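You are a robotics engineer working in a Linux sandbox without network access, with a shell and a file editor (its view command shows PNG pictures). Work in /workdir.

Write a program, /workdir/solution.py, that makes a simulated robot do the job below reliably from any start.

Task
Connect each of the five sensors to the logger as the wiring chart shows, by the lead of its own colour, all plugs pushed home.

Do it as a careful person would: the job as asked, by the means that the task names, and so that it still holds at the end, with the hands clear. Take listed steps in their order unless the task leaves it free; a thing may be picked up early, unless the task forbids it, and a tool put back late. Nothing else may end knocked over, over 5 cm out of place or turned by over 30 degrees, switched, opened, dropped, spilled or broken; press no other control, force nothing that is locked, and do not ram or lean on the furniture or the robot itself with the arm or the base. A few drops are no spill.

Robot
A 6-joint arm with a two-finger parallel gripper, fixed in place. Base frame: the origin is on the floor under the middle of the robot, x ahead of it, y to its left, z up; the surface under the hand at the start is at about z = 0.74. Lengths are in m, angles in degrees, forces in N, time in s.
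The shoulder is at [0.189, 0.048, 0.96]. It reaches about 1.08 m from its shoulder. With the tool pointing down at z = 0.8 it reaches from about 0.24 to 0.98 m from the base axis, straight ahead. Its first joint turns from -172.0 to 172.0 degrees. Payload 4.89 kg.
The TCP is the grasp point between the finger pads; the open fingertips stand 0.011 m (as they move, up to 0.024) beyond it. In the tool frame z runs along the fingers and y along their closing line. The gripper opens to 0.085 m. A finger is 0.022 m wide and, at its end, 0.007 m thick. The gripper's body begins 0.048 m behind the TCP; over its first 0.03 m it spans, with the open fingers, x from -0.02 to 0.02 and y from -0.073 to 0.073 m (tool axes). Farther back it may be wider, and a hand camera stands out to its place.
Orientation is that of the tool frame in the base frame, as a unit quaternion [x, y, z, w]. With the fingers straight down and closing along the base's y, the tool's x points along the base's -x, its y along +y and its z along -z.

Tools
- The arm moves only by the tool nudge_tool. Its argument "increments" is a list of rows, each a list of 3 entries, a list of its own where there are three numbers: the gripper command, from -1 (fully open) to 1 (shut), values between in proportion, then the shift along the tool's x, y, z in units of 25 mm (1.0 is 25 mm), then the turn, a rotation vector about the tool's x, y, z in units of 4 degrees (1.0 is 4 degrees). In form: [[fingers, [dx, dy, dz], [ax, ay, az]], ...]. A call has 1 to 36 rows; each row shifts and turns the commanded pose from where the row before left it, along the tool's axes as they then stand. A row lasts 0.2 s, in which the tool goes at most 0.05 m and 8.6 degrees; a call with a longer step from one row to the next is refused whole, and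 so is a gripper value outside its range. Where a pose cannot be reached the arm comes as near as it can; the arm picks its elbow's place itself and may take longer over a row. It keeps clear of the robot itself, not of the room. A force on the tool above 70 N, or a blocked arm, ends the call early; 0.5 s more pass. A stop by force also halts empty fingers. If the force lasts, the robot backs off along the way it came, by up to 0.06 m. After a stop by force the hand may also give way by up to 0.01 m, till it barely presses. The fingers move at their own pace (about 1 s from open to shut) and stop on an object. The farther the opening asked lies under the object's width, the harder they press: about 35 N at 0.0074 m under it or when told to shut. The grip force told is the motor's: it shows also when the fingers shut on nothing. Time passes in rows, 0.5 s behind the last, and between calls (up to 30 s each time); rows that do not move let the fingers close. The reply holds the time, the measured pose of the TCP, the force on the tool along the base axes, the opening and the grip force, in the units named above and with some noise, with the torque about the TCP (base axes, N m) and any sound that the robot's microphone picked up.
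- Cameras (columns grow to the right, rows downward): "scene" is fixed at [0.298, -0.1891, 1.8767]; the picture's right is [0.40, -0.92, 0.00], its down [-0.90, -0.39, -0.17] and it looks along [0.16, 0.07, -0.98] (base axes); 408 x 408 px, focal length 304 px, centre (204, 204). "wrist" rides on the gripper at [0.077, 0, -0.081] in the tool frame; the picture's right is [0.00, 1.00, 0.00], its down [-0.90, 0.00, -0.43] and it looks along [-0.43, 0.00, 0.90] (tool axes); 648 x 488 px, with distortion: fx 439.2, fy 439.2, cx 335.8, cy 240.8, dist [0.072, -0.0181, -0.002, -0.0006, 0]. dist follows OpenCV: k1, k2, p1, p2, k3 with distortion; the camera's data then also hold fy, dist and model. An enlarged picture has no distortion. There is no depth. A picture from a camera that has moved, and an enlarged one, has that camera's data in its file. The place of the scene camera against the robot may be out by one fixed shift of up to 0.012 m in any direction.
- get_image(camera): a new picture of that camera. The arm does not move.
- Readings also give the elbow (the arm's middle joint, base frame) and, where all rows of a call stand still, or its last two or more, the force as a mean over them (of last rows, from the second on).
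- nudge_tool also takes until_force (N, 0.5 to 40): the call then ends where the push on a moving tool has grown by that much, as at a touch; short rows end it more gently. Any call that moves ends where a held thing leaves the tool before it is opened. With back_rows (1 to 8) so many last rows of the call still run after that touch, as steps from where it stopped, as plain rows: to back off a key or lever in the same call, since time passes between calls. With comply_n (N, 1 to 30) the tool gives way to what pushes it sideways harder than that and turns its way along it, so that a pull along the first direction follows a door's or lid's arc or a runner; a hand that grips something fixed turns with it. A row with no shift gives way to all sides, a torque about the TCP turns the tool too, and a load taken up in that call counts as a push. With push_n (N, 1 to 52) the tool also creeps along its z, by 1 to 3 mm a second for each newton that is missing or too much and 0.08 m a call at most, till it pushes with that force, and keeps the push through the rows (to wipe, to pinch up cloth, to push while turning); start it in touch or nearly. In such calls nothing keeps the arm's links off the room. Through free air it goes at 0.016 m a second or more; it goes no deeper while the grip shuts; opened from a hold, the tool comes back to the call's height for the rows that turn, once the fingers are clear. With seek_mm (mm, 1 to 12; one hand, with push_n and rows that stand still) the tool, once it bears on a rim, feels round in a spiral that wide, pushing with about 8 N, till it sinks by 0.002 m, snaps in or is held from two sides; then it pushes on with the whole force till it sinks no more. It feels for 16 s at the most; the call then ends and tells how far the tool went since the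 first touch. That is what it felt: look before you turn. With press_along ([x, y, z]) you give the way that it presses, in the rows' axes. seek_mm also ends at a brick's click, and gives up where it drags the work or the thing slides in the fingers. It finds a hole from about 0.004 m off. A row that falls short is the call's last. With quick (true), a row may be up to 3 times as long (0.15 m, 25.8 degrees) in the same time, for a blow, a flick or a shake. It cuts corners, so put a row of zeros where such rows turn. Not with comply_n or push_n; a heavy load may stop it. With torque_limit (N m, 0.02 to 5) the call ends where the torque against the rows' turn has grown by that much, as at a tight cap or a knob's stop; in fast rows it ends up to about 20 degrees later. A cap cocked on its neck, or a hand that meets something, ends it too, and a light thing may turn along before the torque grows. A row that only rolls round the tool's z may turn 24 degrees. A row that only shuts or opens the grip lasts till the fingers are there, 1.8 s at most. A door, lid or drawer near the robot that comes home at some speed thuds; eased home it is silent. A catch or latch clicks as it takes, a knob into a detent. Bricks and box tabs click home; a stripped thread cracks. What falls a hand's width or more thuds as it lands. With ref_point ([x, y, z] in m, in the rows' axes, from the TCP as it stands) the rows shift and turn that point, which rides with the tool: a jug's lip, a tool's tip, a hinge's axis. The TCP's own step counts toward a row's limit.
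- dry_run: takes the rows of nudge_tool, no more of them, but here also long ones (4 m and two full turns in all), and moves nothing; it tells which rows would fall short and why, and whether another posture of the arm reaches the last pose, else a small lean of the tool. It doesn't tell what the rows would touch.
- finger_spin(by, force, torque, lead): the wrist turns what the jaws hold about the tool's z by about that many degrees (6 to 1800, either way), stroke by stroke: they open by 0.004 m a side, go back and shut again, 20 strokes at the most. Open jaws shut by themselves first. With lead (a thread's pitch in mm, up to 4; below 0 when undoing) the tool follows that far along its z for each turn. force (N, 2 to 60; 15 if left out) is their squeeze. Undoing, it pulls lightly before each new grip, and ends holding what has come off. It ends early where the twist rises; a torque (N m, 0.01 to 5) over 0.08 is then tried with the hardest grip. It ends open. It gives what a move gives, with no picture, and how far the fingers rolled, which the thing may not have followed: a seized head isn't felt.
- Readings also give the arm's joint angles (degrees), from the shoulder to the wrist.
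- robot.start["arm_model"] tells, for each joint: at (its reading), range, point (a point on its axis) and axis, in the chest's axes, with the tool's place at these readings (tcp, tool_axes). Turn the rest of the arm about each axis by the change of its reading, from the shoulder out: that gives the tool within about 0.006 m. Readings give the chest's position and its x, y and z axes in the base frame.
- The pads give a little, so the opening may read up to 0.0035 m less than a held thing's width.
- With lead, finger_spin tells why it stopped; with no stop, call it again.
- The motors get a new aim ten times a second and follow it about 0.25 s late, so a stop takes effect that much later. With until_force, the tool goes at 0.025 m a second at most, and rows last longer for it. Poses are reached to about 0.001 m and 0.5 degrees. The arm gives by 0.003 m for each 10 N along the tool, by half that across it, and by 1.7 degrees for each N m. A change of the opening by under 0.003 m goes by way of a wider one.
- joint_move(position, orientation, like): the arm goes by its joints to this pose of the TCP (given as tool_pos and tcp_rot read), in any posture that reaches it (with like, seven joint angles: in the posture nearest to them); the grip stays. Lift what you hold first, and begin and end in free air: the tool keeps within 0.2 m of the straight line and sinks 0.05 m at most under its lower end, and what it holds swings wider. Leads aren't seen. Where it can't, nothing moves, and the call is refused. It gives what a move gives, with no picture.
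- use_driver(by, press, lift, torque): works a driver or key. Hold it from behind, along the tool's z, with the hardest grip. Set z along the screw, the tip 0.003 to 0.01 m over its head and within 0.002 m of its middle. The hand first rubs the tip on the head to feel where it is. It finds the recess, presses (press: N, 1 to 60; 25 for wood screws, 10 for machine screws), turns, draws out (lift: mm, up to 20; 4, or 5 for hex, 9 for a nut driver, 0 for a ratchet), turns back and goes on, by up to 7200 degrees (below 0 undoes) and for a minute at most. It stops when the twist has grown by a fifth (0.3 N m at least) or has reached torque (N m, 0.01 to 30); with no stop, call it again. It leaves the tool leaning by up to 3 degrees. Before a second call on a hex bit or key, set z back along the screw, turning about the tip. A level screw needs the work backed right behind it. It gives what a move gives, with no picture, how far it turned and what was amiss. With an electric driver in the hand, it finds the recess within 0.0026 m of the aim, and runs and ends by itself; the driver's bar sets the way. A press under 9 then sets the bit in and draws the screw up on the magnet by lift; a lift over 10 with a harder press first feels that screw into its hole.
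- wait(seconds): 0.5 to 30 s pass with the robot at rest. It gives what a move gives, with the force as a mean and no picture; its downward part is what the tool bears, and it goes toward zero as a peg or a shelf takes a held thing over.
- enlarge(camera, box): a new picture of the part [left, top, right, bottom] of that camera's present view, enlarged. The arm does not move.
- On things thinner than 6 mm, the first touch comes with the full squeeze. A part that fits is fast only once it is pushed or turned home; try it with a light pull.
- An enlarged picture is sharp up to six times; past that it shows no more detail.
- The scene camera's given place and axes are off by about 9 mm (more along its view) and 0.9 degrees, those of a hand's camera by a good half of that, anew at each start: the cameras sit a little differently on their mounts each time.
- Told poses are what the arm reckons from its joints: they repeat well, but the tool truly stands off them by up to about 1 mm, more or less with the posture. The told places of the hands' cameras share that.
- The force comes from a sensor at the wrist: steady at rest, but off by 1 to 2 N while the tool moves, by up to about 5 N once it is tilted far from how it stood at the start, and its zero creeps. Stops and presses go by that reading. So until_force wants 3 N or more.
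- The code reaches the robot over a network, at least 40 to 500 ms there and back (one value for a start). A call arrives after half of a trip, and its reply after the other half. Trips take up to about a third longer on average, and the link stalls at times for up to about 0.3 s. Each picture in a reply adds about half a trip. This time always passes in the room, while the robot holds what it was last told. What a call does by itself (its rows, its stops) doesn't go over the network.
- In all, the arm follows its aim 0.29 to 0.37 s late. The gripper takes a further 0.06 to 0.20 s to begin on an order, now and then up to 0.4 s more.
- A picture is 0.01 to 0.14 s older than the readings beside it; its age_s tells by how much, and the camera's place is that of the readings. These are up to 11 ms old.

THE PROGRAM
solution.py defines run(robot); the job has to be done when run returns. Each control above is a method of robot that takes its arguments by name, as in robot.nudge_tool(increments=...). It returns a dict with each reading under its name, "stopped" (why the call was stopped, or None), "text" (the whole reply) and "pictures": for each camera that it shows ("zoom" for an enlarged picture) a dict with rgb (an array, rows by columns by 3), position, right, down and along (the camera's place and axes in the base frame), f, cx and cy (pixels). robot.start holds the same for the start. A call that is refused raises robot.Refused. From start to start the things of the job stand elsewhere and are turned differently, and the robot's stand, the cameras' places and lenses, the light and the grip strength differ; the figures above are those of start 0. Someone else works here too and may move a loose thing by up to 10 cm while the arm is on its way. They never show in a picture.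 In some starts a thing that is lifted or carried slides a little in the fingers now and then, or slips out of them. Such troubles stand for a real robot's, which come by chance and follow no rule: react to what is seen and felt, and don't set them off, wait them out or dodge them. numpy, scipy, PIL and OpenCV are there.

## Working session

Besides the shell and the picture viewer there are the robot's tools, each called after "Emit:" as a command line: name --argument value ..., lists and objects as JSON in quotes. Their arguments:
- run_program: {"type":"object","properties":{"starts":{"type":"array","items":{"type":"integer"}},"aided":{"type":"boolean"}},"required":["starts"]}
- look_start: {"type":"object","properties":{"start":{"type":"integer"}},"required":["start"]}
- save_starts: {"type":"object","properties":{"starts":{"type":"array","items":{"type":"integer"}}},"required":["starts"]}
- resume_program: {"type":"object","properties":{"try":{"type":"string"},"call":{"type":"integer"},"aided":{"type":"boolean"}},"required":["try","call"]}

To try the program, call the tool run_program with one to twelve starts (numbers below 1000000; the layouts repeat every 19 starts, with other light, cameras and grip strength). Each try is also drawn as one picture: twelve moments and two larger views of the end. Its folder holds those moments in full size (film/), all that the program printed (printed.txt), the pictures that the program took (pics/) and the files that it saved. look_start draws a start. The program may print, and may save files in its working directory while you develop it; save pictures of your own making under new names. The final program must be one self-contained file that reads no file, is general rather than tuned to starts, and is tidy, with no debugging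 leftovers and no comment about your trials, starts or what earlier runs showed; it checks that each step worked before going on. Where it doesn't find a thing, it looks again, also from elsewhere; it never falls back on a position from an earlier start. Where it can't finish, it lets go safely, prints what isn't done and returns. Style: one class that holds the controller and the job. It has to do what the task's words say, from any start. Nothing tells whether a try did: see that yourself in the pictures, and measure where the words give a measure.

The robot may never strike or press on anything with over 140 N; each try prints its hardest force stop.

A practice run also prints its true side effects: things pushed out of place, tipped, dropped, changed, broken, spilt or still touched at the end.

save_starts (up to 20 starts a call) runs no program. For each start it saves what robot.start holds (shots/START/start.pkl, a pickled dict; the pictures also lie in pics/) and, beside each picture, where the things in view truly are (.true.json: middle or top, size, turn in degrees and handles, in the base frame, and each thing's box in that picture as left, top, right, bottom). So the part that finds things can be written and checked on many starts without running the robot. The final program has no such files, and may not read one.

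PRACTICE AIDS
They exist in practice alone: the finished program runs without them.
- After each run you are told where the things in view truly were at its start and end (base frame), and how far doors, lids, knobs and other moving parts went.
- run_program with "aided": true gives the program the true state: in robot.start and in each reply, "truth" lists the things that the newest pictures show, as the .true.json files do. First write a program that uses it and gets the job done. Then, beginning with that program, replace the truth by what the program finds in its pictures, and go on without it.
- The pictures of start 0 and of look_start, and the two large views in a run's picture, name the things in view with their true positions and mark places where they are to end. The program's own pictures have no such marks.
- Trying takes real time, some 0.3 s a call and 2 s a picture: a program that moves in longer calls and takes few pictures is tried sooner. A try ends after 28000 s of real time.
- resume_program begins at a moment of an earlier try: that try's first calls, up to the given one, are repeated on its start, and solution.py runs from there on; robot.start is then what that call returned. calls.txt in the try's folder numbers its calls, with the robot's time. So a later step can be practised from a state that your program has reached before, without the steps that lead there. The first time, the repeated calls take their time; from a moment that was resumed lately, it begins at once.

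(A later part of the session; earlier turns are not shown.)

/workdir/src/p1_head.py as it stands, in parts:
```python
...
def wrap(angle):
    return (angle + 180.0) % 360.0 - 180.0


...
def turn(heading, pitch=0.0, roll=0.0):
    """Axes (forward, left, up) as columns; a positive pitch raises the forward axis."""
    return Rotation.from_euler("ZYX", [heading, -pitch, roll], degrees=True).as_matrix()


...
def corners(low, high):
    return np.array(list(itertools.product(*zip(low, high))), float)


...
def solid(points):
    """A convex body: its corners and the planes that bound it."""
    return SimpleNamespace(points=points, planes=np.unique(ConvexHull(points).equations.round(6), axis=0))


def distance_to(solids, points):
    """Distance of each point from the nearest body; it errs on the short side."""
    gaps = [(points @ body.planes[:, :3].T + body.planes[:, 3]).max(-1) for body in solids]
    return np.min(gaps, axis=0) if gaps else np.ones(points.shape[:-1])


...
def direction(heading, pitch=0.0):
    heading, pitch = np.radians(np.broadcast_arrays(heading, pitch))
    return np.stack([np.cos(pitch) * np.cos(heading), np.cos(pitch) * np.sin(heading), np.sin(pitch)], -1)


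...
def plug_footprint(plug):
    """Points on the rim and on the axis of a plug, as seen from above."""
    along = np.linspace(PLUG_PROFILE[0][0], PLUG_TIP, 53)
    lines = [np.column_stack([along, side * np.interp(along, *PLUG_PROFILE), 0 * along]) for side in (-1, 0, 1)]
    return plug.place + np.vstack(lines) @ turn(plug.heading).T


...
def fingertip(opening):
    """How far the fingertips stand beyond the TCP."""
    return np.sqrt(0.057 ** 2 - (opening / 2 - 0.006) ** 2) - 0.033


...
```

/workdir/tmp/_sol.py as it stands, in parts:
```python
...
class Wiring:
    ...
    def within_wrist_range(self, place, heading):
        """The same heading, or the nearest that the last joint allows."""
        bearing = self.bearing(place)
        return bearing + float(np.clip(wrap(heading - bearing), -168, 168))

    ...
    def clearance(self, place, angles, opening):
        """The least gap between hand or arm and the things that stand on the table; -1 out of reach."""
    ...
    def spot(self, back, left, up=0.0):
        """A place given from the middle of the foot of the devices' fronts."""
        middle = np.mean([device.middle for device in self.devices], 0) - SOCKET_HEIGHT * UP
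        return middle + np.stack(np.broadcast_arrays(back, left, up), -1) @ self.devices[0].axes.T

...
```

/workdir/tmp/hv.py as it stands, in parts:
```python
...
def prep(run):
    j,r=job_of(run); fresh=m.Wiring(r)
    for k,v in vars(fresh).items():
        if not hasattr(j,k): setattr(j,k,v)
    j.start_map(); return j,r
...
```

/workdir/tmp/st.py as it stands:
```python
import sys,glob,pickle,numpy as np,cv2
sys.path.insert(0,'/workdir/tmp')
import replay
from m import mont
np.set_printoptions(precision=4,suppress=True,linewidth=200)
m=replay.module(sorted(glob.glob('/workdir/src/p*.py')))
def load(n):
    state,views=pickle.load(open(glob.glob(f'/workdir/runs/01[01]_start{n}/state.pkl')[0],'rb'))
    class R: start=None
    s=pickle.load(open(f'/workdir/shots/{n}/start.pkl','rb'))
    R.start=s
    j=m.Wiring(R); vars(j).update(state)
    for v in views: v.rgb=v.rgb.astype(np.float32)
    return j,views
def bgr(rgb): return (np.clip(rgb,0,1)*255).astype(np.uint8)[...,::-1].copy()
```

```bash
cd /workdir && cat src/p5_hands.py
```

```text
    # ---------------------------------------------------------------- taking hold

    def plan_hold(self, colour, spot, heading, radius, stances, plug=None):
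        """How the fingers can close on a part of a plug, or on cable, in the first (yaw, pitch) that is free."""
        hard = np.vstack([self.lumps] + [plug_footprint(other) for other in self.plugs if other is not plug])
        own = self.cable_colours == COLOURS.index(colour)
        to_cable = room_beside(spot, heading, self.cables, 0.0045 * own)
        over_cable = plug is not None and to_cable.min() < radius + 0.0115
        room = np.minimum(room_beside(spot, heading, hard), 1.0 if over_cable else to_cable) - radius
        if room.min() < FINGER_THICKNESS + 0.0015 or to_cable.min() < 0.0045:
            return None
        gaps = np.minimum((room - FINGER_THICKNESS) / 2, 0.008)
        opening = 2 * radius + gaps.sum()
        middle = np.r_[spot[:2], self.table] + (gaps[0] - gaps[1]) / 2 * direction(heading + 90)
        cost = 0.008 / gaps.min() + 1.5 * over_cable + 6 * sum(length(spot - before) < 0.008 for before in self.tried)
        for rank, (yaw, pitch) in enumerate(stances):
            angles = np.array([self.within_wrist_range(spot, yaw), pitch, 0])
            place = middle + 0.003 * np.sin(np.radians(pitch)) * UP
            place += turn(*angles) @ [0.008 * (pitch > 0), 0, fingertip(opening)]
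            if all(self.clearance(place + rise * UP, angles, opening) > 0.005 for rise in (0, 0.03, 0.06)):
                return SimpleNamespace(colour=colour, plug=plug, spot=spot, end=plug.place if plug else spot,
                                       tail=0.0, radius=radius, place=place, angles=angles, opening=opening,
                                       rise=0.0045 if over_cable else 0.001, cost=cost + 0.4 * rank)
        return None

    def plug_holds(self, plug, slides, stances):
        """The possible holds on a plug, at these places along it."""
        for slide in slides:
            spot = plug.place + slide * direction(plug.heading)
            radius = PLUG_RADIUS if slide < PLUG_TIP else PIN_RADIUS
            hold = self.plan_hold(plug.colour, spot, plug.heading, radius, stances, plug)
            if hold:
                hold.cost += min(100 * abs(slide), 1) + 3 * (1 - plug.score)
                yield hold

    def plan_grip(self, plug):
        """The best hold by which a plug can be put into a socket, or None."""
        holds = self.plug_holds(plug, (0, -0.002, 0.003, -0.004), [(plug.heading, 0)])
        return min((hold for hold in holds if hold.cost < 6.5), key=lambda hold: hold.cost, default=None)

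    def take_hold(self, hold):
        """Feel the way down to the table and shut the fingers just above it."""
        self.opening = hold.opening
        above = hold.place + 0.05 * UP
        if self.way_is_free([(above, hold.angles)], 0.01):
            self.follow([(above, hold.angles)], speed=0.15, rest=2)
        else:
            self.travel(above, hold.angles)
        self.tried.append(hold.spot)
        if self.follow([(hold.place + 0.006 * UP, hold.angles)], speed=0.025, until_force=4):
            self.follow([(hold.place - 0.004 * UP, hold.angles)], speed=0.008, rest=0, until_force=4)
        height = self.aim[2] - hold.place[2]
        if height > 0.0065:
            raise Trouble("the fingers met something on their way down")
        self.shift(max(0.0008, hold.rise - height * (height > 0.002)) * UP, speed=0.02)
        self.close_on(hold.radius)
        self.hold = hold
        self.map[self.map == COLOURS.index(hold.colour)] = UNSEEN

    def close_on(self, radius):
        self.set_opening(0.0)
        if not max(0.0005, 2 * radius - 0.0035) < self.reading["opening"] < 2 * radius + 0.002:
            raise Trouble("the fingers did not shut on the lead alone")

    def let_go(self):
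        """Open the fingers a little and lift them clear."""
        if self.opening == 0:
            self.set_opening(max(self.reading["opening"] + 0.01, 0.014))
        self.hold = None
        self.shift(max(0.12 + self.table - self.aim[2], 0.01) * UP, speed=0.15)

    def held_plug(self):
        """Where the plug sits in the fingers, seen in an enlarged picture; and that picture."""
        tool, axes = self.measured_pose()
        hand = axes * [-1, 1, -1]
        size = np.array(self.wide["rgb"].shape[1::-1])
        middle = np.clip(project(self.camera(self.wide), self.wide_spot), size / 4, size * 3 / 4)
        view = self.look(np.r_[middle - size / 4, middle + size / 4])
        tinted = tint(view.rgb, self.hold.colour)
        guesses = np.array([np.r_[tool + hand @ [along, 0, -PLUG_DEPTH], self.angles[:2]]
                            for along in np.linspace(-0.012, 0.012, 25)])
        guess = guesses[plug_scores(view, tinted, guesses, 0.0015).argmax()]
        fits = [fit_plug(view, tinted, guess + [0, 0, 0, 0, pitch], [0.003, 0.001, 0.003, 2, 6])
                for pitch in (-14, 0, 14)]
        plug = max(fits, key=lambda fit: fit.fine - 0.001 * abs(fit.pitch - self.angles[1]))
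        if plug.score < 0.35:
            raise Trouble("no plug is seen in the fingers")
        plug.offset = (plug.place - tool) @ hand
        plug.tilt = np.array([wrap(plug.heading - self.angles[0]), plug.pitch - self.angles[1], 0])
        return plug, view

    def move_held(self, poses, speed=0.12):
        """Carry in short stretches, and stop if the load is lost or the cable catches."""
        width, calm = self.reading["opening"], self.force()
        for place, angles in poses:
            count = int(np.linalg.norm(place - self.aim) / 0.08) + 1
            for stop in np.linspace(np.r_[self.aim, self.angles], np.r_[place, angles], count + 1)[1:]:
                before = self.aim, self.angles
                arrived = self.follow([(stop[:3], stop[3:])], speed=speed, rest=0)
                self.expected[self.hold.colour] = self.aim
                if self.reading["opening"] < 0.6 * width:
                    self.hold = None
                    raise Trouble("the lead slipped out of the fingers")
                if not arrived or np.linalg.norm(self.force() - calm) > 6:
                    self.snags[self.hold.colour] += 1
                    self.follow([before], speed=speed)
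                    raise Trouble("the lead caught on something")

    # ---------------------------------------------------------------- drawing a plug into the open

    def anchors(self, colour):
        return [self.sockets[name].place for name in (colour, self.ports[colour]) if name in self.seated]

    def cable_holds(self, plug):
        """The possible holds on a plug's cable; the hand leans where it could not reach otherwise."""
        cable, path, spots = self.cable_of(plug.colour), self.trace(plug), []
        for spot in cable[np.argsort(length(cable - plug.place))]:
            if any(length(spot - before) < TRACE_STEP for before in spots):
                continue
            spots.append(spot)
            piece = cable[length(cable - spot) < 0.008]
            for _ in range(2):
                spot = piece.mean(0)
                heading = heading_of(np.linalg.svd(piece - spot, full_matrices=False)[2][0])
                piece = cable[np.all(np.abs((cable - spot) @ turn(heading)) < [0.012, 0.0045, 1], 1)]
                if len(piece) < 30:
                    break
            off_path = length(path - spot)
            tail = off_path.argmin() * TRACE_STEP if off_path.min() < 0.007 else LEAD_REACH
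            if len(piece) < 30 or any(tail + length(spot - anchor) > 0.3 and length(spot - anchor) < 0.14
                                      for anchor in self.anchors(plug.colour)):
                continue
            outward = heading_of(spot - self.shoulder)
            along = outward + (heading - outward + 90) % 180 - 90
            leaning = along + np.clip(outward - along, -35, 35)
            stances = ((along, 0), (along + 180, 0), (leaning, 14), (leaning, 28))
            hold = self.plan_hold(plug.colour, spot, along, CABLE_RADIUS, stances)
            if hold:
                hold.end, hold.tail = plug.place, tail
                hold.cost += 1 + 25 * min(tail, length(spot - plug.place) + 0.2)
                yield hold

    def best_hold(self, target, near=None):
        """The best hold by which to move a plug, or else another that lies in its way."""
        holds = list(self.cable_holds(target))
        upright = (self.within_wrist_range(target.place, target.heading), 0, 0)
        in_reach = self.clearance(target.place + PLUG_DEPTH * UP, upright, GRIP_OPENING) > 0.005
        for plug in self.plugs:
            apart = length(plug.place - target.place)
            if apart < (0.045 if in_reach else 0.008):
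                stances = sorted(((plug.heading + flip, 0) for flip in (0, 180)),
                                 key=lambda stance: abs(wrap(stance[0] - self.bearing(plug.place))))
                for hold in self.plug_holds(plug, (0, -0.008, 0.008, 0.015, 0.021, 0.026, 0.034), stances):
                    hold.cost += apart > 0.008
                    holds.append(hold)
        holds = [hold for hold in holds if near is None or length(hold.spot - near) < 0.05]
        if not holds:
            raise Trouble("the lead cannot be got at")
        return min(holds, key=lambda hold: hold.cost)

    def loosen(self, plug):
        """Draw into the open a plug that cannot be taken where it lies."""
        self.tugs[plug.colour] += 1
        hold = self.best_hold(plug)
        self.look_over(hold.spot, hold.angles[0])
        try:
            hold = self.best_hold(plug, hold.spot)
        except Trouble:
            self.tried.append(hold.spot)
            raise
        self.take_hold(hold)
        self.put_down(min(0.035 + 0.01 * self.tugs[plug.colour], 0.09))

    def moves_into_the_open(self, least):
        """Level moves of the fingers, best first, each with the place to which it should bring the lead's end."""
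        hold, bodies = self.hold, self.obstacles()
        spot = hold.spot + (self.aim - hold.place) * [1, 1, 0]
        end = hold.end + spot - hold.spot
        moves = (np.arange(least, 0.3, 0.02)[:, None, None] * direction(np.arange(0, 360, 15))).reshape(-1, 3)
        goals, ends = spot + moves, end + moves
        if hold.tail > 0.075:
            ends = goals + unit(end - goals) * np.minimum(length(end - goals), length(end - spot))[:, None]
        others = np.vstack([self.spot(0, 0), self.lumps, self.cables[self.cable_colours != COLOURS.index(hold.colour)]]
                           + [plug_footprint(plug) for plug in self.plugs if length(plug.place - hold.end) > 0.008])
        room = cKDTree(others[:, :2]).query(ends[:, :2])[0]
        scrape = distance_to(bodies, np.linspace(end, ends, 24) + 0.005 * UP)
        (back, left), goal_back = self.back_and_left(ends), self.back_and_left(goals)[0]
        excess = [length(ends - self.shoulder) - 0.86, 0.075 - distance_to(bodies, ends + 0.035 * UP), -0.12 - back,
                  np.abs(left) - 0.48, -0.19 - goal_back, least - length(ends - end)]
        if not self.anchors(hold.colour):
            foremost = self.back_and_left(self.cable_of(hold.colour))[0].min(initial=1.0)
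            excess.append(min(0, -0.24 - foremost) - moves @ self.devices[0].axes[:, 0])
        cost = length(moves) - 4 * np.minimum(room, 0.05) + 4 * np.maximum(excess + [0.035 - room], 0).sum(0)
        cost += 0.5 * (scrape.min(0) < np.minimum(0.012, scrape[0] - 0.002)) + 0.15 * (back > 0) * (np.abs(left) < 0.3)
        for anchor in self.anchors(hold.colour):
            cost += 10 * (length(goals - anchor) > max(length(spot - anchor), LEAD_REACH - hold.tail))
        return [(moves[index], ends[index]) for index in np.argsort(cost)[:120] if cost[index] < 5]

    def put_down(self, least=0.0):
        """Lay down what the fingers hold, at least this far off, so that the lead's end lies in the open."""
        level = self.hold.place[2] + self.hold.rise
        for (move, end), rise in itertools.product(self.moves_into_the_open(least), (0.02, 0.06, 0.11)):
            high, goal = np.r_[self.aim[:2], max(self.aim[2], level + rise)], np.r_[(self.aim + move)[:2], level]
            way = [(high, self.angles), (high + move, self.angles), (goal + 0.015 * UP, self.angles)]
            if self.clearance(goal, self.angles, RELEASE_OPENING) > 0.01 and self.way_is_free(way, 0.01):
                self.move_held(way, speed=0.08)
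                self.shift(-0.014 * UP, speed=0.025, until_force=4)
                self.expected[self.hold.colour] = end
                self.let_go()
                return
        raise Trouble("there is no free place for the lead")

    # ---------------------------------------------------------------- plugging in

    def facing(self, socket):
        return np.array([self.within_wrist_range(socket.place, socket.heading), 0, 0])

    def carry(self, socket):
        """Bring the held plug round the end of the devices to the front of a socket."""
        (back, left), (_, lane) = self.back_and_left(self.aim), self.back_and_left(socket.place)
        facing = self.facing(socket)
        spots = [(back, left), (-0.095, lane), (-0.055, lane)]
        if back > 0 or back > -0.05 and abs(left) > 0.31:
            spots[1:1] = [(min(back, 0.11), np.sign(left) * max(abs(left), 0.31)), (-0.09, np.sign(left) * 0.31)]
        elif back > -0.08:
            spots[1:1] = [(-0.09, left)]
        way_so_far = np.cumsum(length(np.diff(spots, axis=0, prepend=[spots[0]])))
        shares = np.minimum(way_so_far / max(way_so_far[-2], 0.01), 1)
        heights = np.roll((0.1, 0.14, 0.2, 0.26), -2 * (self.snags[self.hold.colour] % 2))
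        for height, early in itertools.product(heights, (0, 1)):
            way = [(self.spot(*spot, height), self.angles + max(share, early * (share > 0)) * (facing - self.angles))
                   for spot, share in zip(spots, shares)]
            way[-1] = (self.spot(*spots[-1], 0.1), facing)
            if self.way_is_free(way, 0.022):
                self.move_held(way + [(socket.place + socket.axes @ [-0.046, 0, PLUG_DEPTH], facing)])
                return
        raise Trouble("there is no free way for the plug")

    def line_up(self, socket):
        """Set the plug's tip, as the camera sees it, straight before the hole; give the TCP's place at its mouth."""
        self.follow([(self.aim, self.angles)], rest=1)
        plug, view = self.held_plug()
        if abs(plug.tilt[1]) > 28 or plug.offset[0] < -0.0065:
            raise Trouble("the plug sits badly in the fingers")
        hole = self.find_hole(view, socket.place, socket.axes, 0.004)
        angles = self.facing(socket) - plug.tilt * (np.abs(plug.tilt) > [2, 4, 0])
        tip = plug.offset + PLUG_TIP * direction(*plug.tilt[:2])
        mouth = (socket.place if hole is None else hole) - turn(*angles) @ tip
        start = mouth - 0.008 * socket.axes[:, 0]
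        if self.clearance(start + 0.018 * socket.axes[:, 0], angles, self.reading["opening"]) < -0.003:
            raise Trouble("the plug sits badly in the fingers")
        self.follow([(start, angles)], speed=0.04, rest=2)
        return mouth

    def press(self, inward, calm, force, way):
        """Go along a socket's axis, in or out by `way` at the most, until the hand pushes with this force."""
        start = self.measured_pose()[0]
        for _ in range(8):
            missing = force - (calm - self.force()) @ inward
            if (self.measured_pose()[0] - start) @ inward / way > 1:
                break
            if missing * np.sign(way) < 1.5:
                return True
            self.shift(np.clip(GIVE * missing, -0.008, 0.005) * inward, speed=0.02, rest=2, pressing=True)
        return False

    def ease_off(self, inward):
        self.shift(((self.measured_pose()[0] - self.aim) @ inward + 0.0007) * inward, speed=0.02, pressing=True)

    def seek(self, inward):
        """Let the arm feel round for the hole that the tip has missed."""
        self.take_measured_pose()
        self.nudge([self.row()] * 2, push_n=16, seek_mm=5, press_along=(inward @ self.aim_axes).tolist())
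        self.take_measured_pose()
        self.aim = self.aim + GIVE * np.linalg.norm(self.force()) * inward

    def insert(self, socket):
        """Push the held plug in until it snaps, try it with a light pull and push it fully home."""
        inward = socket.axes[:, 0]
        mouth = self.line_up(socket)
        calm, mark = self.force(), len(self.sounds)

        def go(depth):
            self.shift((depth - (self.aim - mouth) @ inward) * inward, speed=0.02, rest=2, pressing=True)

        go(0.005)
        if (calm - self.force()) @ inward > 9 and "snap" not in self.sounds[mark:]:
            self.seek(inward)
        go(PIN_LENGTH + 0.006)
        if "snap" not in self.sounds[mark:]:
            self.press(inward, calm, HOME_FORCE + 3, 0.007)
        home = "snap" in self.sounds[mark:] and self.press(inward, calm, -5, -0.0035) \
            and self.press(inward, calm, HOME_FORCE, 0.007) and "pop" not in self.sounds[mark:]
        if home:
            self.ease_off(inward)
        else:
            go(-0.016)
        self.sounds = self.sounds[:mark]
        return home

    def plug_in(self, name):
        """Put the plug that is held before a socket into it, and let go."""
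        socket = self.sockets[name]
        if not any(self.insert(socket) for _ in range(3)):
            raise Trouble("the plug would not go in")
        self.let_go()
        self.seated[name] = solid(socket.place + corners((-0.046, -0.008, -0.008), (0, 0.008, 0.008)) @ socket.axes.T)

    def push_home(self, name, gap):
        """Take a plug that stands out of its socket by `gap` and push it in; tell whether it came to a stop."""
        socket = self.sockets[name]
        place, angles = socket.place + socket.axes @ [-PLUG_COLLAR[1] - gap, 0, PLUG_DEPTH], self.facing(socket)
        self.opening = RELEASE_OPENING
        self.travel(place + 0.06 * UP, angles)
        if not self.follow([(place, angles)], speed=0.025, rest=2, until_force=4):
            raise Trouble("the fingers met something on their way down")
        calm = self.force()
        self.close_on(PLUG_RADIUS)
        firm = self.press(socket.axes[:, 0], calm, HOME_FORCE, gap + 0.004)
        self.ease_off(socket.axes[:, 0])
        self.let_go()
        return firm
```

```bash
cd /workdir && cat src/p6_job.py src/z_run.py src/dev.py src/devcfg.py src/main_all.py; cat tmp/dg.py tmp/pic.py tmp/hv.py tmp/seat.py
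```

```text
    # ---------------------------------------------------------------- the job

    def open_ends(self, colour):
        return [name for name in (colour, self.ports[colour]) if name not in self.seated]

    def hidden_plug(self, colour):
        """A stand-in for a plug that is out of sight, at the place where its cable most likely goes on."""
        cable = self.cable_of(colour)
        if not len(cable):
            raise Trouble("the lead was not found")
        end = cable[length(cable - (self.anchors(colour) or [cable.mean(0)])[0]).argmax()]
        heading = heading_of(end - cable[length(cable - end) < 0.03].mean(0))
        return SimpleNamespace(colour=colour, place=end, heading=heading)

    def nearest_socket(self, plug):
        return min(self.open_ends(plug.colour), key=lambda name: length(self.sockets[name].place - plug.place))

    def effort(self, plug):
        """How hard a plug is to put in. The one on the socket's side is easier: its fellow trails in the open."""
        grip, socket = self.plan_grip(plug), self.sockets[self.nearest_socket(plug)]
        return (grip.cost if grip else 12) + np.abs((plug.place - socket.place) @ socket.axes) @ [5, 50, 0]

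    def connect_one_end(self, colour):
        """Find a loose plug of the lead and put it into the nearer of the lead's open sockets."""
        plugs = self.search(colour)
        plug = self.look_closely(min(plugs, key=self.effort)) if plugs else self.hidden_plug(colour)
        others = [other for other in self.plugs_of(colour) if other is not plug and self.plan_grip(other)]
        if others and not self.plan_grip(plug):
            plug = self.look_closely(others[0])
        self.expected[colour] = plug.place
        grip = self.plan_grip(plug) if plugs else None
        if grip is None:
            self.loosen(plug)
            return
        self.take_hold(grip)
        self.move_held([(self.aim + 0.04 * UP, self.angles)], speed=0.08)
        self.held_plug()
        name = self.nearest_socket(plug)
        socket = self.sockets[name]
        self.carry(socket)
        self.plug_in(name)
        self.expected[colour] = (plug.place + socket.place - 0.1 * socket.axes[:, 0]) / 2

    def gap_at(self, view, colour, name):
        """How far the plug stands out of a socket; None if the view shows no plug of that colour there."""
        socket, tinted = self.sockets[name], tint(view.rgb, colour)
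        view.open = view.clear
        home = socket.place - PLUG_COLLAR[1] * socket.axes[:, 0]
        guesses = np.array([np.r_[home - gap * socket.axes[:, 0], socket.heading, 0]
                            for gap in np.linspace(0, PIN_LENGTH, 11)])
        guess = guesses[plug_scores(view, tinted, guesses, 0.0015).argmax()]
        plug = fit_plug(view, tinted, guess, [0.002, 0.001, 0.0002, 2, 3])
        return (home - plug.place) @ socket.axes[:, 0] if plug.score > 0.5 else None

    def measure_gaps(self):
        """How far each plug stands out, as against the others. One that has come out counts as loose again."""
        gaps = {}
        for device, names in zip(self.devices, (COLOURS, [self.ports[colour] for colour in COLOURS])):
            unseen = {name: colour for name, colour in zip(names, COLOURS) if name in self.seated}
            for yaw in (0, 25, -25):
                if unseen:
                    middle = np.mean([self.sockets[name].place for name in unseen], 0) - 0.02 * device.axes[:, 0]
                    view = self.look_at(middle, 0.22, (device.heading + yaw, 0, 0), -6)
                    gaps.update({name: self.gap_at(view, colour, name) for name, colour in unseen.items()})
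                    unseen = {name: colour for name, colour in unseen.items() if gaps[name] is None}
            for name, colour in unseen.items():
                del self.seated[name], gaps[name]
                self.expected[colour] = self.sockets[name].place - 0.1 * device.axes[:, 0]
        level = min(np.median([-0.0005, *gaps.values()]), 0.0005)
        return {name: gap - level for name, gap in gaps.items()}

    def inspect(self):
        """Look at every plug that was put in and push home any that stands out; tell whether none is left so."""
        pushed = set()
        for _ in range(4):
            self.sounds = ""
            gaps = self.measure_gaps()
            proud = [name for name, gap in gaps.items() if gap > (0.002 if name in pushed else 0.0008)]
            if not proud:
                return True
            for name in proud:
                if self.attempt(self.push_home, name, gaps[name]):
                    pushed.add(name)
        return False

    def attempt(self, step, *arguments):
        """Take a step; after trouble, lay down what is held and get the hand clear."""
        try:
            return step(*arguments)
        except Trouble as trouble:
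            print(f"Trouble: {trouble}.")
        try:
            if self.hold:
                self.put_down()
                return None
        except Trouble:
            if self.hold:
                self.shift(min(self.hold.place[2] + 0.003 - self.aim[2], 0) * UP, speed=0.025, until_force=4)
        self.let_go()
        return None

    def learn_the_bench(self):
        self.locate_devices()
        self.feel_table()
        self.measure_sockets()
        self.ports = self.read_chart()
        self.start_map()
        return self.order_of_leads()

    def work(self):
        """Do the job; tell what is left undone."""
        order = self.attempt(self.learn_the_bench) or self.attempt(self.learn_the_bench)
        if not order:
            return ["no lead is connected"]
        checked = False
        for _ in range(4):
            for colour in order:
                for _ in range(7):
                    if self.open_ends(colour):
                        self.attempt(self.connect_one_end, colour)
                    if "pop" in self.sounds:
                        self.attempt(self.inspect)
            checked = self.attempt(self.inspect)
            if checked and len(self.seated) == len(self.sockets):
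                break
        self.shift(0.05 * UP)
        undone = [f"the {colour} lead is not in " + ("its sensor" if name == colour else f"port {name}")
                  for colour in COLOURS for name in self.open_ends(colour)]
        return undone + ["the last check of the plugs did not pass"] * (not checked)


def run(robot):
    undone = Wiring(robot).work()
    print("Not done: " + "; ".join(undone) if undone else "All five leads are connected.")


# ---- development harness (not part of the final program)
import pickle as _pk, time as _time, traceback as _tb
_LOG = []
def _fmt(x, depth=0):
    if isinstance(x, np.ndarray):
        return np.array2string(x, precision=4, suppress_small=True, max_line_width=400).replace('\n', '') if x.size <= 16 else f'<{x.shape}>'
    if isinstance(x, (float, np.floating)): return f'{x:.4g}'
    if isinstance(x, SimpleNamespace):
        if hasattr(x, 'rgb'): return f'<view {getattr(x,"index","")}>'
        return '{' + ' '.join(f'{k}={_fmt(v, depth+1)}' for k, v in vars(x).items() if k not in ('axes', 'solids', 'shapes', 'tool_axes', 'plug', 'fine'))[:500] + '}' if depth < 3 else '{..}'
    if isinstance(x, (list, tuple)): return '[' + ', '.join(_fmt(v, depth+1) for v in x[:12]) + ']'
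    if isinstance(x, dict): return '{' + ', '.join(f'{k}:{_fmt(v, depth+1)}' for k, v in x.items()) + '}'
    return str(x)
def log(*a):
    line = ' '.join(_fmt(x) for x in a); _LOG.append(line)
    with open(_LOGNAME, 'a') as f: f.write(line + '\n')
_LOGNAME = 'log.txt'
_MAXT = 1400
class _Cap(Exception): pass
class _Rec:
    def __init__(s, robot):
        s._r = robot; s.start = robot.start; s.Refused = robot.Refused; s.calls = []; s.pics = 0
        s.calls.append(('start', {}, s._strip(robot.start)))
    def _strip(s, rep):
        d = {k: v for k, v in rep.items() if k != 'pictures'}
        d['pictures'] = {c: {k: v for k, v in p.items() if k != 'rgb'} for c, p in rep.get('pictures', {}).items()}
        return d
    def __getattr__(s, name):
        def call(**kw):
            rep = getattr(s._r, name)(**kw)
            s.calls.append((name, kw, s._strip(rep)))
            n = len(s.calls) - 1
            if rep.get('time_s', 0) > _MAXT: raise _Cap('cap')
            if name in ('get_image', 'enlarge'):
                s.pics += 1; log(f'    #{n} {name} pic{s.pics}')
            else:
                extra = [l for l in rep['text'].split('\n') if l.split(':')[0] not in ('time_s','tool_pos','tcp_rot','force','mean force','wrist_torque','opening','gripper_force','joint angles','elbow','chest position','chest axes',"joints allow a turn about the tool's z of")]
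                log(f'    #{n} {name}', len(kw.get('increments', [])), {k: v for k, v in kw.items() if k != 'increments'} or '', 't', rep.get('time_s'), np.array(rep.get('tool_pos', 0)), 'F', np.array(rep.get('mean force', rep.get('force', 0))), 'op', rep.get('opening'), rep.get('gripper_force'), ' | '.join(extra)[:260])
            return rep
        return call
    def dump(s):
        _pk.dump(s.calls, open('rec.pkl', 'wb'))
_QUIET = set('measured_pose take_measured_pose force row follow shift set_opening bearing within_wrist_range arm_spheres obstacles clearance way_is_free travel camera mounted viewpoint views_from device hole_map find_hole on_chart look look_at find_row'.split()) | set(globals().get('_MORE_QUIET', ()))
def _trace():
    import inspect
    for name, fn in list(vars(Wiring).items()):
        if not inspect.isfunction(fn) or name.startswith('_') or name in _QUIET or inspect.isgeneratorfunction(fn): continue
        def make(name, fn):
            def wrapped(self, *a, **k):
                n = len(_LOG); loud = name in _LOUD
                if loud: log('>', name, list(a), k or '')
                t = _time.process_time()
                try: out = fn(self, *a, **k)
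                except Trouble as e:
                    raise
                if out is not None or not loud: log('<', name, '' if loud else _fmt(list(a))[:120], '=', _fmt(out)[:900], f'({_time.process_time()-t:.1f}s)')
                return out
            return wrapped
        setattr(Wiring, name, make(name, fn))
    look = Wiring.look
    def look2(self, *a, **k):
        v = look(self, *a, **k); v.index = getattr(self.robot, 'pics', 0); return v
    Wiring.look = look2
_LOUD = set(globals().get('_LOUD', ()))
_trace()
_mh = Wiring.move_held
def _mh2(self, poses, speed=0.12):
    if len(poses) == 3 and speed == 0.08: log('MOVE', '(%.3f,%.3f)' % tuple((poses[1][0] - poses[0][0])[:2]))
    return _mh(self, poses, speed)
Wiring.move_held = _mh2
def run(robot):
    rec = _Rec(robot)
    try: dev_main(rec)
    except _Cap: import builtins; builtins.print('CAPPED')
    except Exception:
        log(_tb.format_exc()); raise
    finally: rec.dump()

_MORE_QUIET = 'call nudge spot back_and_left enter open_ends stand_chart read_rows find_sensors port_numbers table_views look_over move_held plan_hold plugs_of cable_of anchors facing survey loose_plugs moves_into_the_open close_on attempt plan_grip start_map let_go work learn_the_bench plug_in trace nearest_socket effort ease_off measure_gaps'.split()
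_LOUD = ('locate_devices', 'measure_sockets', 'read_chart', 'connect_one_end', 'take_hold', 'loosen', 'put_down', 'carry', 'insert', 'seek', 'inspect', 'push_home')


def dev_main(robot):
    job = Wiring(robot)
    order = Wiring.order_of_leads
    def saved(self):
        out = order(self)
        _pk.dump(({k: v for k, v in vars(self).items() if k not in ('robot', 'reading', 'wide', 'grid', 'map')}, []), open('state.pkl', 'wb'))
        return out
    Wiring.order_of_leads = saved
    import builtins
    globals()['print'] = lambda *a: log('PRINT', *a)
    undone = job.work()
    builtins.print(undone, 'troubles', sum(l.startswith('PRINT') for l in _LOG), 'tugs', sum(job.tugs.values()))
"""dg.py RUN [from to]: one line per attempt"""
import sys,re
L=open(f'/workdir/runs/{sys.argv[1]}/log.txt').read().split('\n')
out=[];cur=None;pic=0;t=0;call=0
def xy(s): 
    v=[float(x) for x in s.split()]; return f'({v[0]:.3f},{v[1]:.3f})'
for l in L:
    m=re.match(r'    #(\d+) (\w+)',l)
    if m:
        call=int(m.group(1))
        p=re.search(r'pic(\d+)',l)
        if p: pic=int(p.group(1))
        p=re.search(r' t ([\d.]+)',l)
        if p: t=float(p.group(1))
        h=re.search(r'heard: ([\w, ]+)',l)
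        if h and cur is not None and h.group(1)!='snap': cur.append('*'+h.group(1)+'*')
        continue
    m=re.match(r'> (connect_one_end|inspect|push_home) \[(\w*)',l)
    if m:
        cur=[f'#{call} t{t:.0f} {m.group(2) if m.group(1)[0]=="c" else m.group(1)}']; out.append(cur); continue
    if cur is None:
        if l.startswith('PRINT'): out.append([l])
        continue
    m=re.match(r'< look_closely .* = \{colour=\w+ place=\[(.*?)\] heading=(\S+)',l)
    if m: cur.append(f'p{pic}{xy(m.group(1))}h{float(m.group(2)):.0f}')
    if l.startswith('< search') and '= []' in l: cur.append('NOPLUG')
    if l.startswith('> loosen'): cur.append('LOOSEN')
    m=re.match(r'> take_hold \[\{colour=(\w+) spot=\[(.*?)\].*radius=(\S+) .*angles=\[(.*?)\] opening=(\S+) rise=(\S+) cost=([\d.]+)',l)
    if m:
        a=[float(x) for x in m.group(4).split()]
        k={'0.007':'body','0.0024':'pin','0.0021':'cable'}[m.group(3)]
        cur.append((f'p{pic} {m.group(1)} {k}{xy(m.group(2))}' if 'LOOSEN' in cur else 'grip')+f' c{float(m.group(7)):.1f}'+(f' lean{a[1]:.0f}' if a[1] else '')+(' rise' if float(m.group(6))>0.002 else ''))
    m=re.match(r'< put_down.*?= (.*)',l)
    if l.startswith('MOVE'): cur.append(l)
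    if l.startswith('> seek'): cur.append('SEEK')
    m=re.match(r'< insert  = (\w+)',l)
    if m: cur.append('IN' if m.group(1)=='True' else 'notin')
    m=re.match(r'< gap_at \[<view (\d+)>, \w+, (\w+)\] = (\S+)',l)
    if m: cur.append(f'{m.group(2)[:2]}:'+('None' if m.group(3)=='None' else f'{float(m.group(3))*1000:.1f}'))
    if l.startswith('PRINT'): cur.append('!! '+l.split(': ',1)[-1][:60])
a,b=(int(sys.argv[2]),int(sys.argv[3])) if len(sys.argv)>3 else (0,999)
for c in out[a:b]: print(' '.join(c))
import sys,glob,cv2,numpy as np
sys.path.insert(0,'/workdir/tmp')
from m import mont
run=sys.argv[1]; cols=int(sys.argv[2]); sc=float(sys.argv[3])
fs=sorted([f for f in glob.glob(f'/workdir/runs/{run}/pics/*.png') if not f.split('/')[-1].startswith('000_')],key=lambda f:int(f.split('/')[-1].split('_')[0]))
ims=[]
for a in sys.argv[4:]:
    im=cv2.imread(fs[int(a)-1]); im=(255*(im/255.)**0.8).astype(np.uint8)
    cv2.putText(im,a,(5,30),0,1.0,(0,255,255),2); ims.append(im)
mont(ims,cols,'/workdir/tmp/m.jpg',sc)
"""hv.py RUN picnums : survey + plans on recorded pictures"""
from inh import *
def pic_calls(r): return [k for k,(n,_,_) in enumerate(r.calls) if n in('get_image','enlarge')]
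def seated_at(j,rep):
    j.seated={}
    for name,s in j.sockets.items():
        for t in things(rep):
            if t['name'].endswith('plug') and np.linalg.norm(np.array(t['centre'])-s.place+[0.016,0,0])<0.006:
                j.seated[name]=m.solid(s.place + m.corners((-0.046, -0.008, -0.008), (0, 0.008, 0.008)) @ s.axes.T)
def feet(im,v,h,col):
    ax=m.tool_axes(h.angles); tip=m.fingertip(h.opening)
    for s in(1,-1):
        c=np.array([(-.011,s*h.opening/2,tip),(.011,s*h.opening/2,tip),(.011,s*(h.opening/2+.007),tip),(-.011,s*(h.opening/2+.007),tip)])
        cv2.polylines(im,[(m.project(v,h.place+c@ax.T+0.005*m.UP)*16).astype(np.int32)],True,col,1,cv2.LINE_AA,4)
def prep(run):
    j,r=job_of(run); fresh=m.Wiring(r)
    for k,v in vars(fresh).items():
        if not hasattr(j,k): setattr(j,k,v)
    j.start_map(); return j,r
if __name__=='__main__':
    j,r=prep(sys.argv[1]); P=pic_calls(r); ims=[]
    import time
    for a in sys.argv[2:]:
        k=P[int(a)-1]; at(j,r,k); seated_at(j,r.calls[k][2]); j.map[:]=m.UNSEEN; j.tried=[]
        t=time.time(); v=j.enter(j.look()); j.survey(v); t1=time.time()-t
        im=bgr(np.clip(v.rgb,0,1)**0.8)
        for pts,col in((j.cables,(255,255,255)),(j.lumps[::3],(0,0,0))):
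            for q in m.project(v,pts):
                if 0<=q[0]<648 and 0<=q[1]<488: im[int(q[1]),int(q[0])]=col
        for p in j.plugs:
            cv2.polylines(im,[m.project(v,j.trace(p)*[1,1,0]+[0,0,j.table+.003]).astype(np.int32)],False,(0,0,0),1)
            g=j.plan_grip(p); s=f'{a} {p.colour} {p.score:.2f} '
            if g: feet(im,v,g,(0,255,0)); s+=f'grip op {g.opening:.4f} rise {g.rise} cost {g.cost:.1f}'
            else:
                try:
                    h=j.best_hold(p); feet(im,v,h,(255,0,255)); s+=f'hold {h.colour} r {h.radius} op {h.opening:.4f} cost {h.cost:.1f}'
                    j.hold=h; j.aim=h.place; mv,end=j.moves_into_the_open(0.045)[0]; s+=f' move {mv}'
                    cv2.arrowedLine(im,*[tuple(m.project(v,x).astype(int).tolist()) for x in (h.end,end)],(255,0,255),1)
                except m.Trouble as e: s+=str(e)
            print(s)
        cv2.putText(im,a,(5,30),0,1.0,(0,255,255),2); ims.append(im[:380,80:560] if v.eye[2]<1.0 else im)
    print('survey s',round(t1,2)); mont(ims,3,'m.jpg')
"""seat.py RUN: history of the seated plugs' true places"""
import sys,pickle,numpy as np
def things(rep):
    T=rep.get('truth') or []
    return T['things'] if isinstance(T,dict) else T
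for run in sys.argv[1:]:
    C=pickle.load(open(f'/workdir/runs/{run}/rec.pkl','rb')); H={}
    for k,(n,kw,rep) in enumerate(C):
        if n!='get_image': continue
        for t in things(rep):
            c=t['centre']
            if t['name'].endswith('plug') and 0.78<c[2]<0.795:
                key=(t['name'][:3],round(c[1]*50)); v=(c[0],t.get('yaw'),t.get('tilt'))
                h=H.setdefault(key,[])
                if not h or h[-1][1][0]!=v[0] or abs(h[-1][1][1]-v[1])>1: h.append((k,v))
    print(run)
    for key,h in H.items():
        if len(h)>1 or h[0][1][1] not in(-89,-90,-91): print(' ',key,' '.join(f'#{k}:{v[0]}/{v[1]}/{v[2]}' for k,v in h))
```

```bash
cd /workdir && ls runs | tail -20 && python3 tmp/dg.py 013_start10 | head -30 && cd tmp && python3 hv.py 013_start10 20 21 22
```

```text
010_start7
010_start8
010_start9
011_start10
011_start11
011_start12
011_start13
011_start14
011_start15
011_start16
011_start17
011_start18
012_start0
012_start13
013_start0
013_start10
013_start18
013_start2
013_start7
013_start9
#35 t58 red p17(0.737,0.228)h10 grip c1.3 IN
#64 t110 red p21(0.595,0.151)h38 LOOSEN !! the lead cannot be got at
#69 t119 red p23(0.594,0.151)h38 LOOSEN p24 red cable(0.493,0.111) c4.8 !! the lead caught on something
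#90 t156 red p26(0.606,0.148)h58 LOOSEN p27 red cable(0.502,0.066) c5.3 !! the fingers did not shut on the lead alone
#103 t180 red p29(0.606,0.148)h55 LOOSEN p30 red cable(0.488,0.052) c5.9 *pop*
#121 t214 inspect re:None re:None re:None
#127 t223 red p35(0.605,0.140)h76 LOOSEN p36 red pin(0.613,0.173) c2.2
#145 t257 red p38(0.605,0.230)h76 grip c1.1 IN
#174 t310 orange p42(0.738,-0.399)h10 LOOSEN p43 orange pin(0.771,-0.393) c2.9
#191 t345 orange p45(0.795,-0.431)h10 grip c1.9 IN
#221 t397 orange p49(0.749,-0.431)h2 grip c2.9 rise IN
#253 t452 blue p53(0.841,-0.470)h-19 LOOSEN p54 blue body(0.834,-0.468) c2.1
#270 t485 blue p56(0.798,-0.448)h-12 grip c1.2 IN
#301 t538 blue p60(0.655,-0.447)h-41 grip c1.3 SEEK *snap * IN
#336 t599 yellow p64(0.797,0.321)h-12 grip c1.4 SEEK *snap * IN
#368 t657 yellow p68(0.569,0.254)h52 grip c1.3 IN
#399 t712 green p72(0.794,-0.590)h-8 LOOSEN p73 green cable(0.750,-0.584) c3.1
#417 t745 green p75(0.747,-0.521)h2 grip c1.3 IN
#448 t797 green p79(0.695,-0.576)h-29 grip c1.2 IN
#481 t853 inspect re:0.1 or:-0.7 ye:1.1 gr:-0.2 bl:0.7 3:-0.9 4:-0.6 5:-0.8 1:-0.6
#485 t858 red p85(0.586,0.172)h18 LOOSEN !! the lead cannot be got at
#490 t869 red p87(0.586,0.172)h18 LOOSEN !! the lead cannot be got at
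#495 t877 red p89(0.586,0.172)h18 LOOSEN !! the lead cannot be got at
#500 t885 red p91(0.586,0.172)h18 LOOSEN !! the lead cannot be got at
#505 t893 red p93(0.586,0.172)h18 LOOSEN !! the lead cannot be got at
#510 t901 red p95(0.586,0.172)h18 LOOSEN !! the lead cannot be got at
#515 t910 red p97(0.586,0.172)h18 LOOSEN !! the lead cannot be got at
#520 t918 inspect re:0.2 or:-0.6 ye:1.1 gr:-0.1 bl:0.8 3:-0.9 4:-0.7 5:-0.8 1:-0.6
#524 t924 red p101(0.586,0.172)h18 LOOSEN !! the lead cannot be got at
#529 t934 red p103(0.586,0.172)h18 LOOSEN !! the lead cannot be got at
20 red 0.91 the lead cannot be got at
20 yellow 0.88 grip op 0.0300 rise 0.001 cost 1.4
20 yellow 0.88 grip op 0.0300 rise 0.001 cost 1.4
21 red 0.92 the lead cannot be got at
22 red 0.89 hold red r 0.0021 op 0.0202 cost 5.2 move [-0.0425 -0.0736  0.    ]
22 yellow 0.91 grip op 0.0300 rise 0.001 cost 1.3
survey s 1.14
```

View /workdir/start0/pics/000_scene.png

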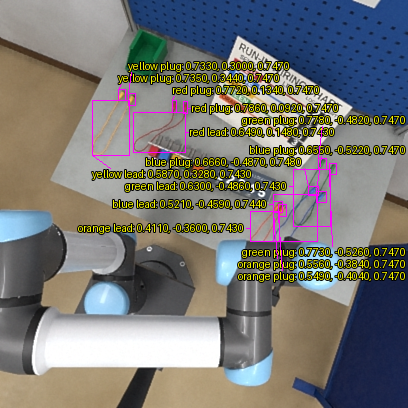

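View /workdir/tmp/m.jpg

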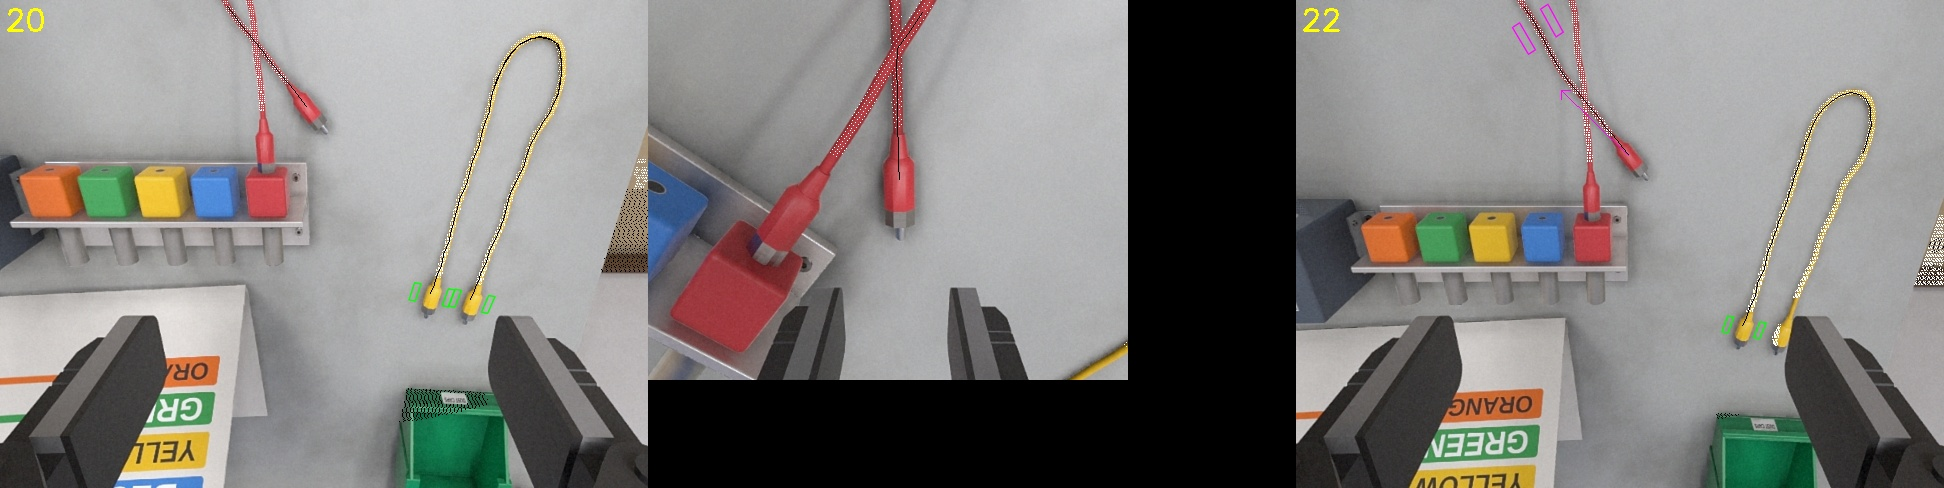

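```bash
cd /workdir/tmp && cat inh.py | head -60 && cat > cov.py <<'EOF'
from hv import *
import itertools
j,r=prep('013_start10')
s=j.sockets['red']; print({k:v.place.round(3) for k,v in j.sockets.items()})
rng=np.random.default_rng(0)
def ok(spot,yaw,pitch,roll,opening,margin=0.004):
    ang=np.array([j.within_wrist_range(spot,yaw),pitch,roll])
    if abs(m.wrap(ang[0]-yaw))>8: return False
    h=0.008*abs(np.sin(np.radians(pitch)))+(opening/2+.007)*abs(np.sin(np.radians(roll)))
    place=np.r_[spot[:2],j.table+h]+m.turn(*ang)@[0,0,m.fingertip(opening)]
    return all(j.clearance(place+z*m.UP,ang,opening)>margin for z in(0,.03,.06))
fam={'upright':[(0,0,0,0),(180,0,0,0)],
 'skew20':[(f,k,0,0) for f in(0,180) for k in(-20,20)],
 'skew38':[(f,k,0,0) for f in(0,180) for k in(-38,38)],
 'pitch26':[(0,0,26,0),(180,0,-26,0),(0,0,-26,0),(180,0,26,0)],
 'pitch26skew30':[(f,k,p,0) for f in(0,180) for k in(-30,30) for p in(26,-26)],
 'pitch45':[(180,0,-45,0),(0,0,-45,0)],
 'roll13':[(0,0,0,13),(0,0,0,-13)]}
for name in('red','yellow'):
    s=j.sockets[name]
    j.seated={name:m.solid(s.place + m.corners((-0.046, -0.008, -0.008), (0, 0.008, 0.008)) @ s.axes.T)}
    R=[]
    while len(R)<120:
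        p=np.r_[s.place[:2]+[rng.uniform(-.07,0.01),rng.uniform(-.07,.07)],j.table+.007]; h=rng.uniform(-70,70)
        pl=m.SimpleNamespace(place=p,heading=h)
        if m.distance_to(j.devices[0].solids,m.plug_footprint(pl)).min()<0.001: continue
        row=[]
        for f,L in fam.items():
            row.append(any(ok(p+sl*m.direction(h),h+fl+k,pi,ro,2*(rad/np.cos(np.radians(k))+.011*abs(np.tan(np.radians(k))))+0.007)
              for fl,k,pi,ro in L for sl,rad in((0,.007),(-.012,.007),(.015,.007),(.03,.0024),(-.035,.002)) if not(ro and rad<.005)))
        R.append(row)
    R=np.array(R); print(name,{f:(round(R[:,i].mean(),2),round((R[:,i]|R[:,0]).mean(),2)) for i,f in enumerate(fam)},'all',R.any(1).mean())
EOF
time python3 cov.py
```

```text
from st import *
import os
def job_of(run):
    r=replay.Replay('/workdir/runs/'+run); j=m.Wiring(r)
    f='/workdir/runs/'+run+'/state.pkl'
    if os.path.exists(f): vars(j).update(pickle.load(open(f,'rb'))[0])
    else:
        j.locate_devices(); j.feel_table(); j.measure_sockets(); j.ports=j.read_chart()
        pickle.dump(({k:v for k,v in vars(j).items() if k not in('robot','reading','wide')},[]),open(f,'wb'))
    return j,r
def at(j,r,k):
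    """put the job at the state just before call k"""
    r.k=k-1; i=k-1
    while 'tool_pos' not in r.calls[i][2]: i-=1
    j.reading=r.calls[i][2]; j.take_measured_pose()
def things(rep):
    T=rep.get('truth') or []
    return T['things'] if isinstance(T,dict) else T
def draw(v,p,col=(255,0,255),im=None):
    if im is None: im=bgr(np.clip(v.rgb,0,1)**0.75)
    pts,_=m.plug_outline(v.eye,np.r_[p.place,p.heading,p.pitch][None])
    for q in m.project(v,pts[0]): cv2.circle(im,(int(q[0]*16),int(q[1]*16)),24,col,-1,cv2.LINE_AA,4)
    return im
if __name__=='__main__':
  ims=[]
  for run in sys.argv[1:]:
    j,r=job_of(run); E=[]
    for k,(name,kw,rep) in enumerate(r.calls):
        if name!='enlarge': continue
        at(j,r,k); tool,ax=j.measured_pose(); hand=ax*[-1,1,-1]
        pl=[t for t in things(rep) if t['name'].endswith('plug') and np.linalg.norm(np.array(t['centre'])-tool)<0.032]
        if not pl: continue
        t=pl[0]
        try: p,v=j.held_plug(t['name'].split()[0])
        except m.Trouble as e: print(run,k,e); continue
        c=np.array(t['centre']); true=(c-tool)@hand
        mid=p.offset+0.004*m.direction(*p.tilt[:2])
        e=np.r_[(mid-true)*1000,p.pitch-(t['tilt']-90),p.tilt[1]]
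        E.append(e)
        if abs(e[0])>2.2 or abs(e[2])>1.8 or abs(e[3])>4.5 or p.score<0.8:
            print(run,k,t['name'],'true',(true*1000).round(1),t['tilt'],t['foot_top_z'],'err',e.round(1),round(p.score,2)); ims.append(draw(v,p)[:,170:480])
    print(run,len(E),'mean',np.median(E,0).round(2),'sd',np.std(E,0).round(2))
  if ims: mont(ims[:10],5,'m.jpg')
{'red': array([0.64 , 0.119, 0.788]), 'orange': array([ 0.639, -0.058,  0.788]), 'yellow': array([0.639, 0.031, 0.788]), 'green': array([ 0.639, -0.014,  0.788]), 'blue': array([0.639, 0.075, 0.788]), 1: array([ 0.639, -0.143,  0.789]), 2: array([ 0.639, -0.182,  0.788]), 3: array([ 0.639, -0.222,  0.788]), 4: array([ 0.639, -0.262,  0.788]), 5: array([ 0.638, -0.302,  0.788])}
red {'upright': (np.float64(0.68), np.float64(0.68)), 'skew20': (np.float64(0.74), np.float64(0.76)), 'skew38': (np.float64(0.82), np.float64(0.82)), 'pitch26': (np.float64(0.81), np.float64(0.82)), 'pitch26skew30': (np.float64(0.92), np.float64(0.92)), 'pitch45': (np.float64(0.82), np.float64(0.87)), 'roll13': (np.float64(0.52), np.float64(0.7))} all 0.9333333333333333
yellow {'upright': (np.float64(0.72), np.float64(0.72)), 'skew20': (np.float64(0.83), np.float64(0.85)), 'skew38': (np.float64(0.9), np.float64(0.92)), 'pitch26': (np.float64(0.9), np.float64(0.9)), 'pitch26skew30': (np.float64(0.94), np.float64(0.94)), 'pitch45': (np.float64(0.84), np.float64(0.92)), 'roll13': (np.float64(0.57), np.float64(0.78))} all 0.9583333333333334
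real	0m5.612s
user	0m5.492s
sys	0m0.128s
```

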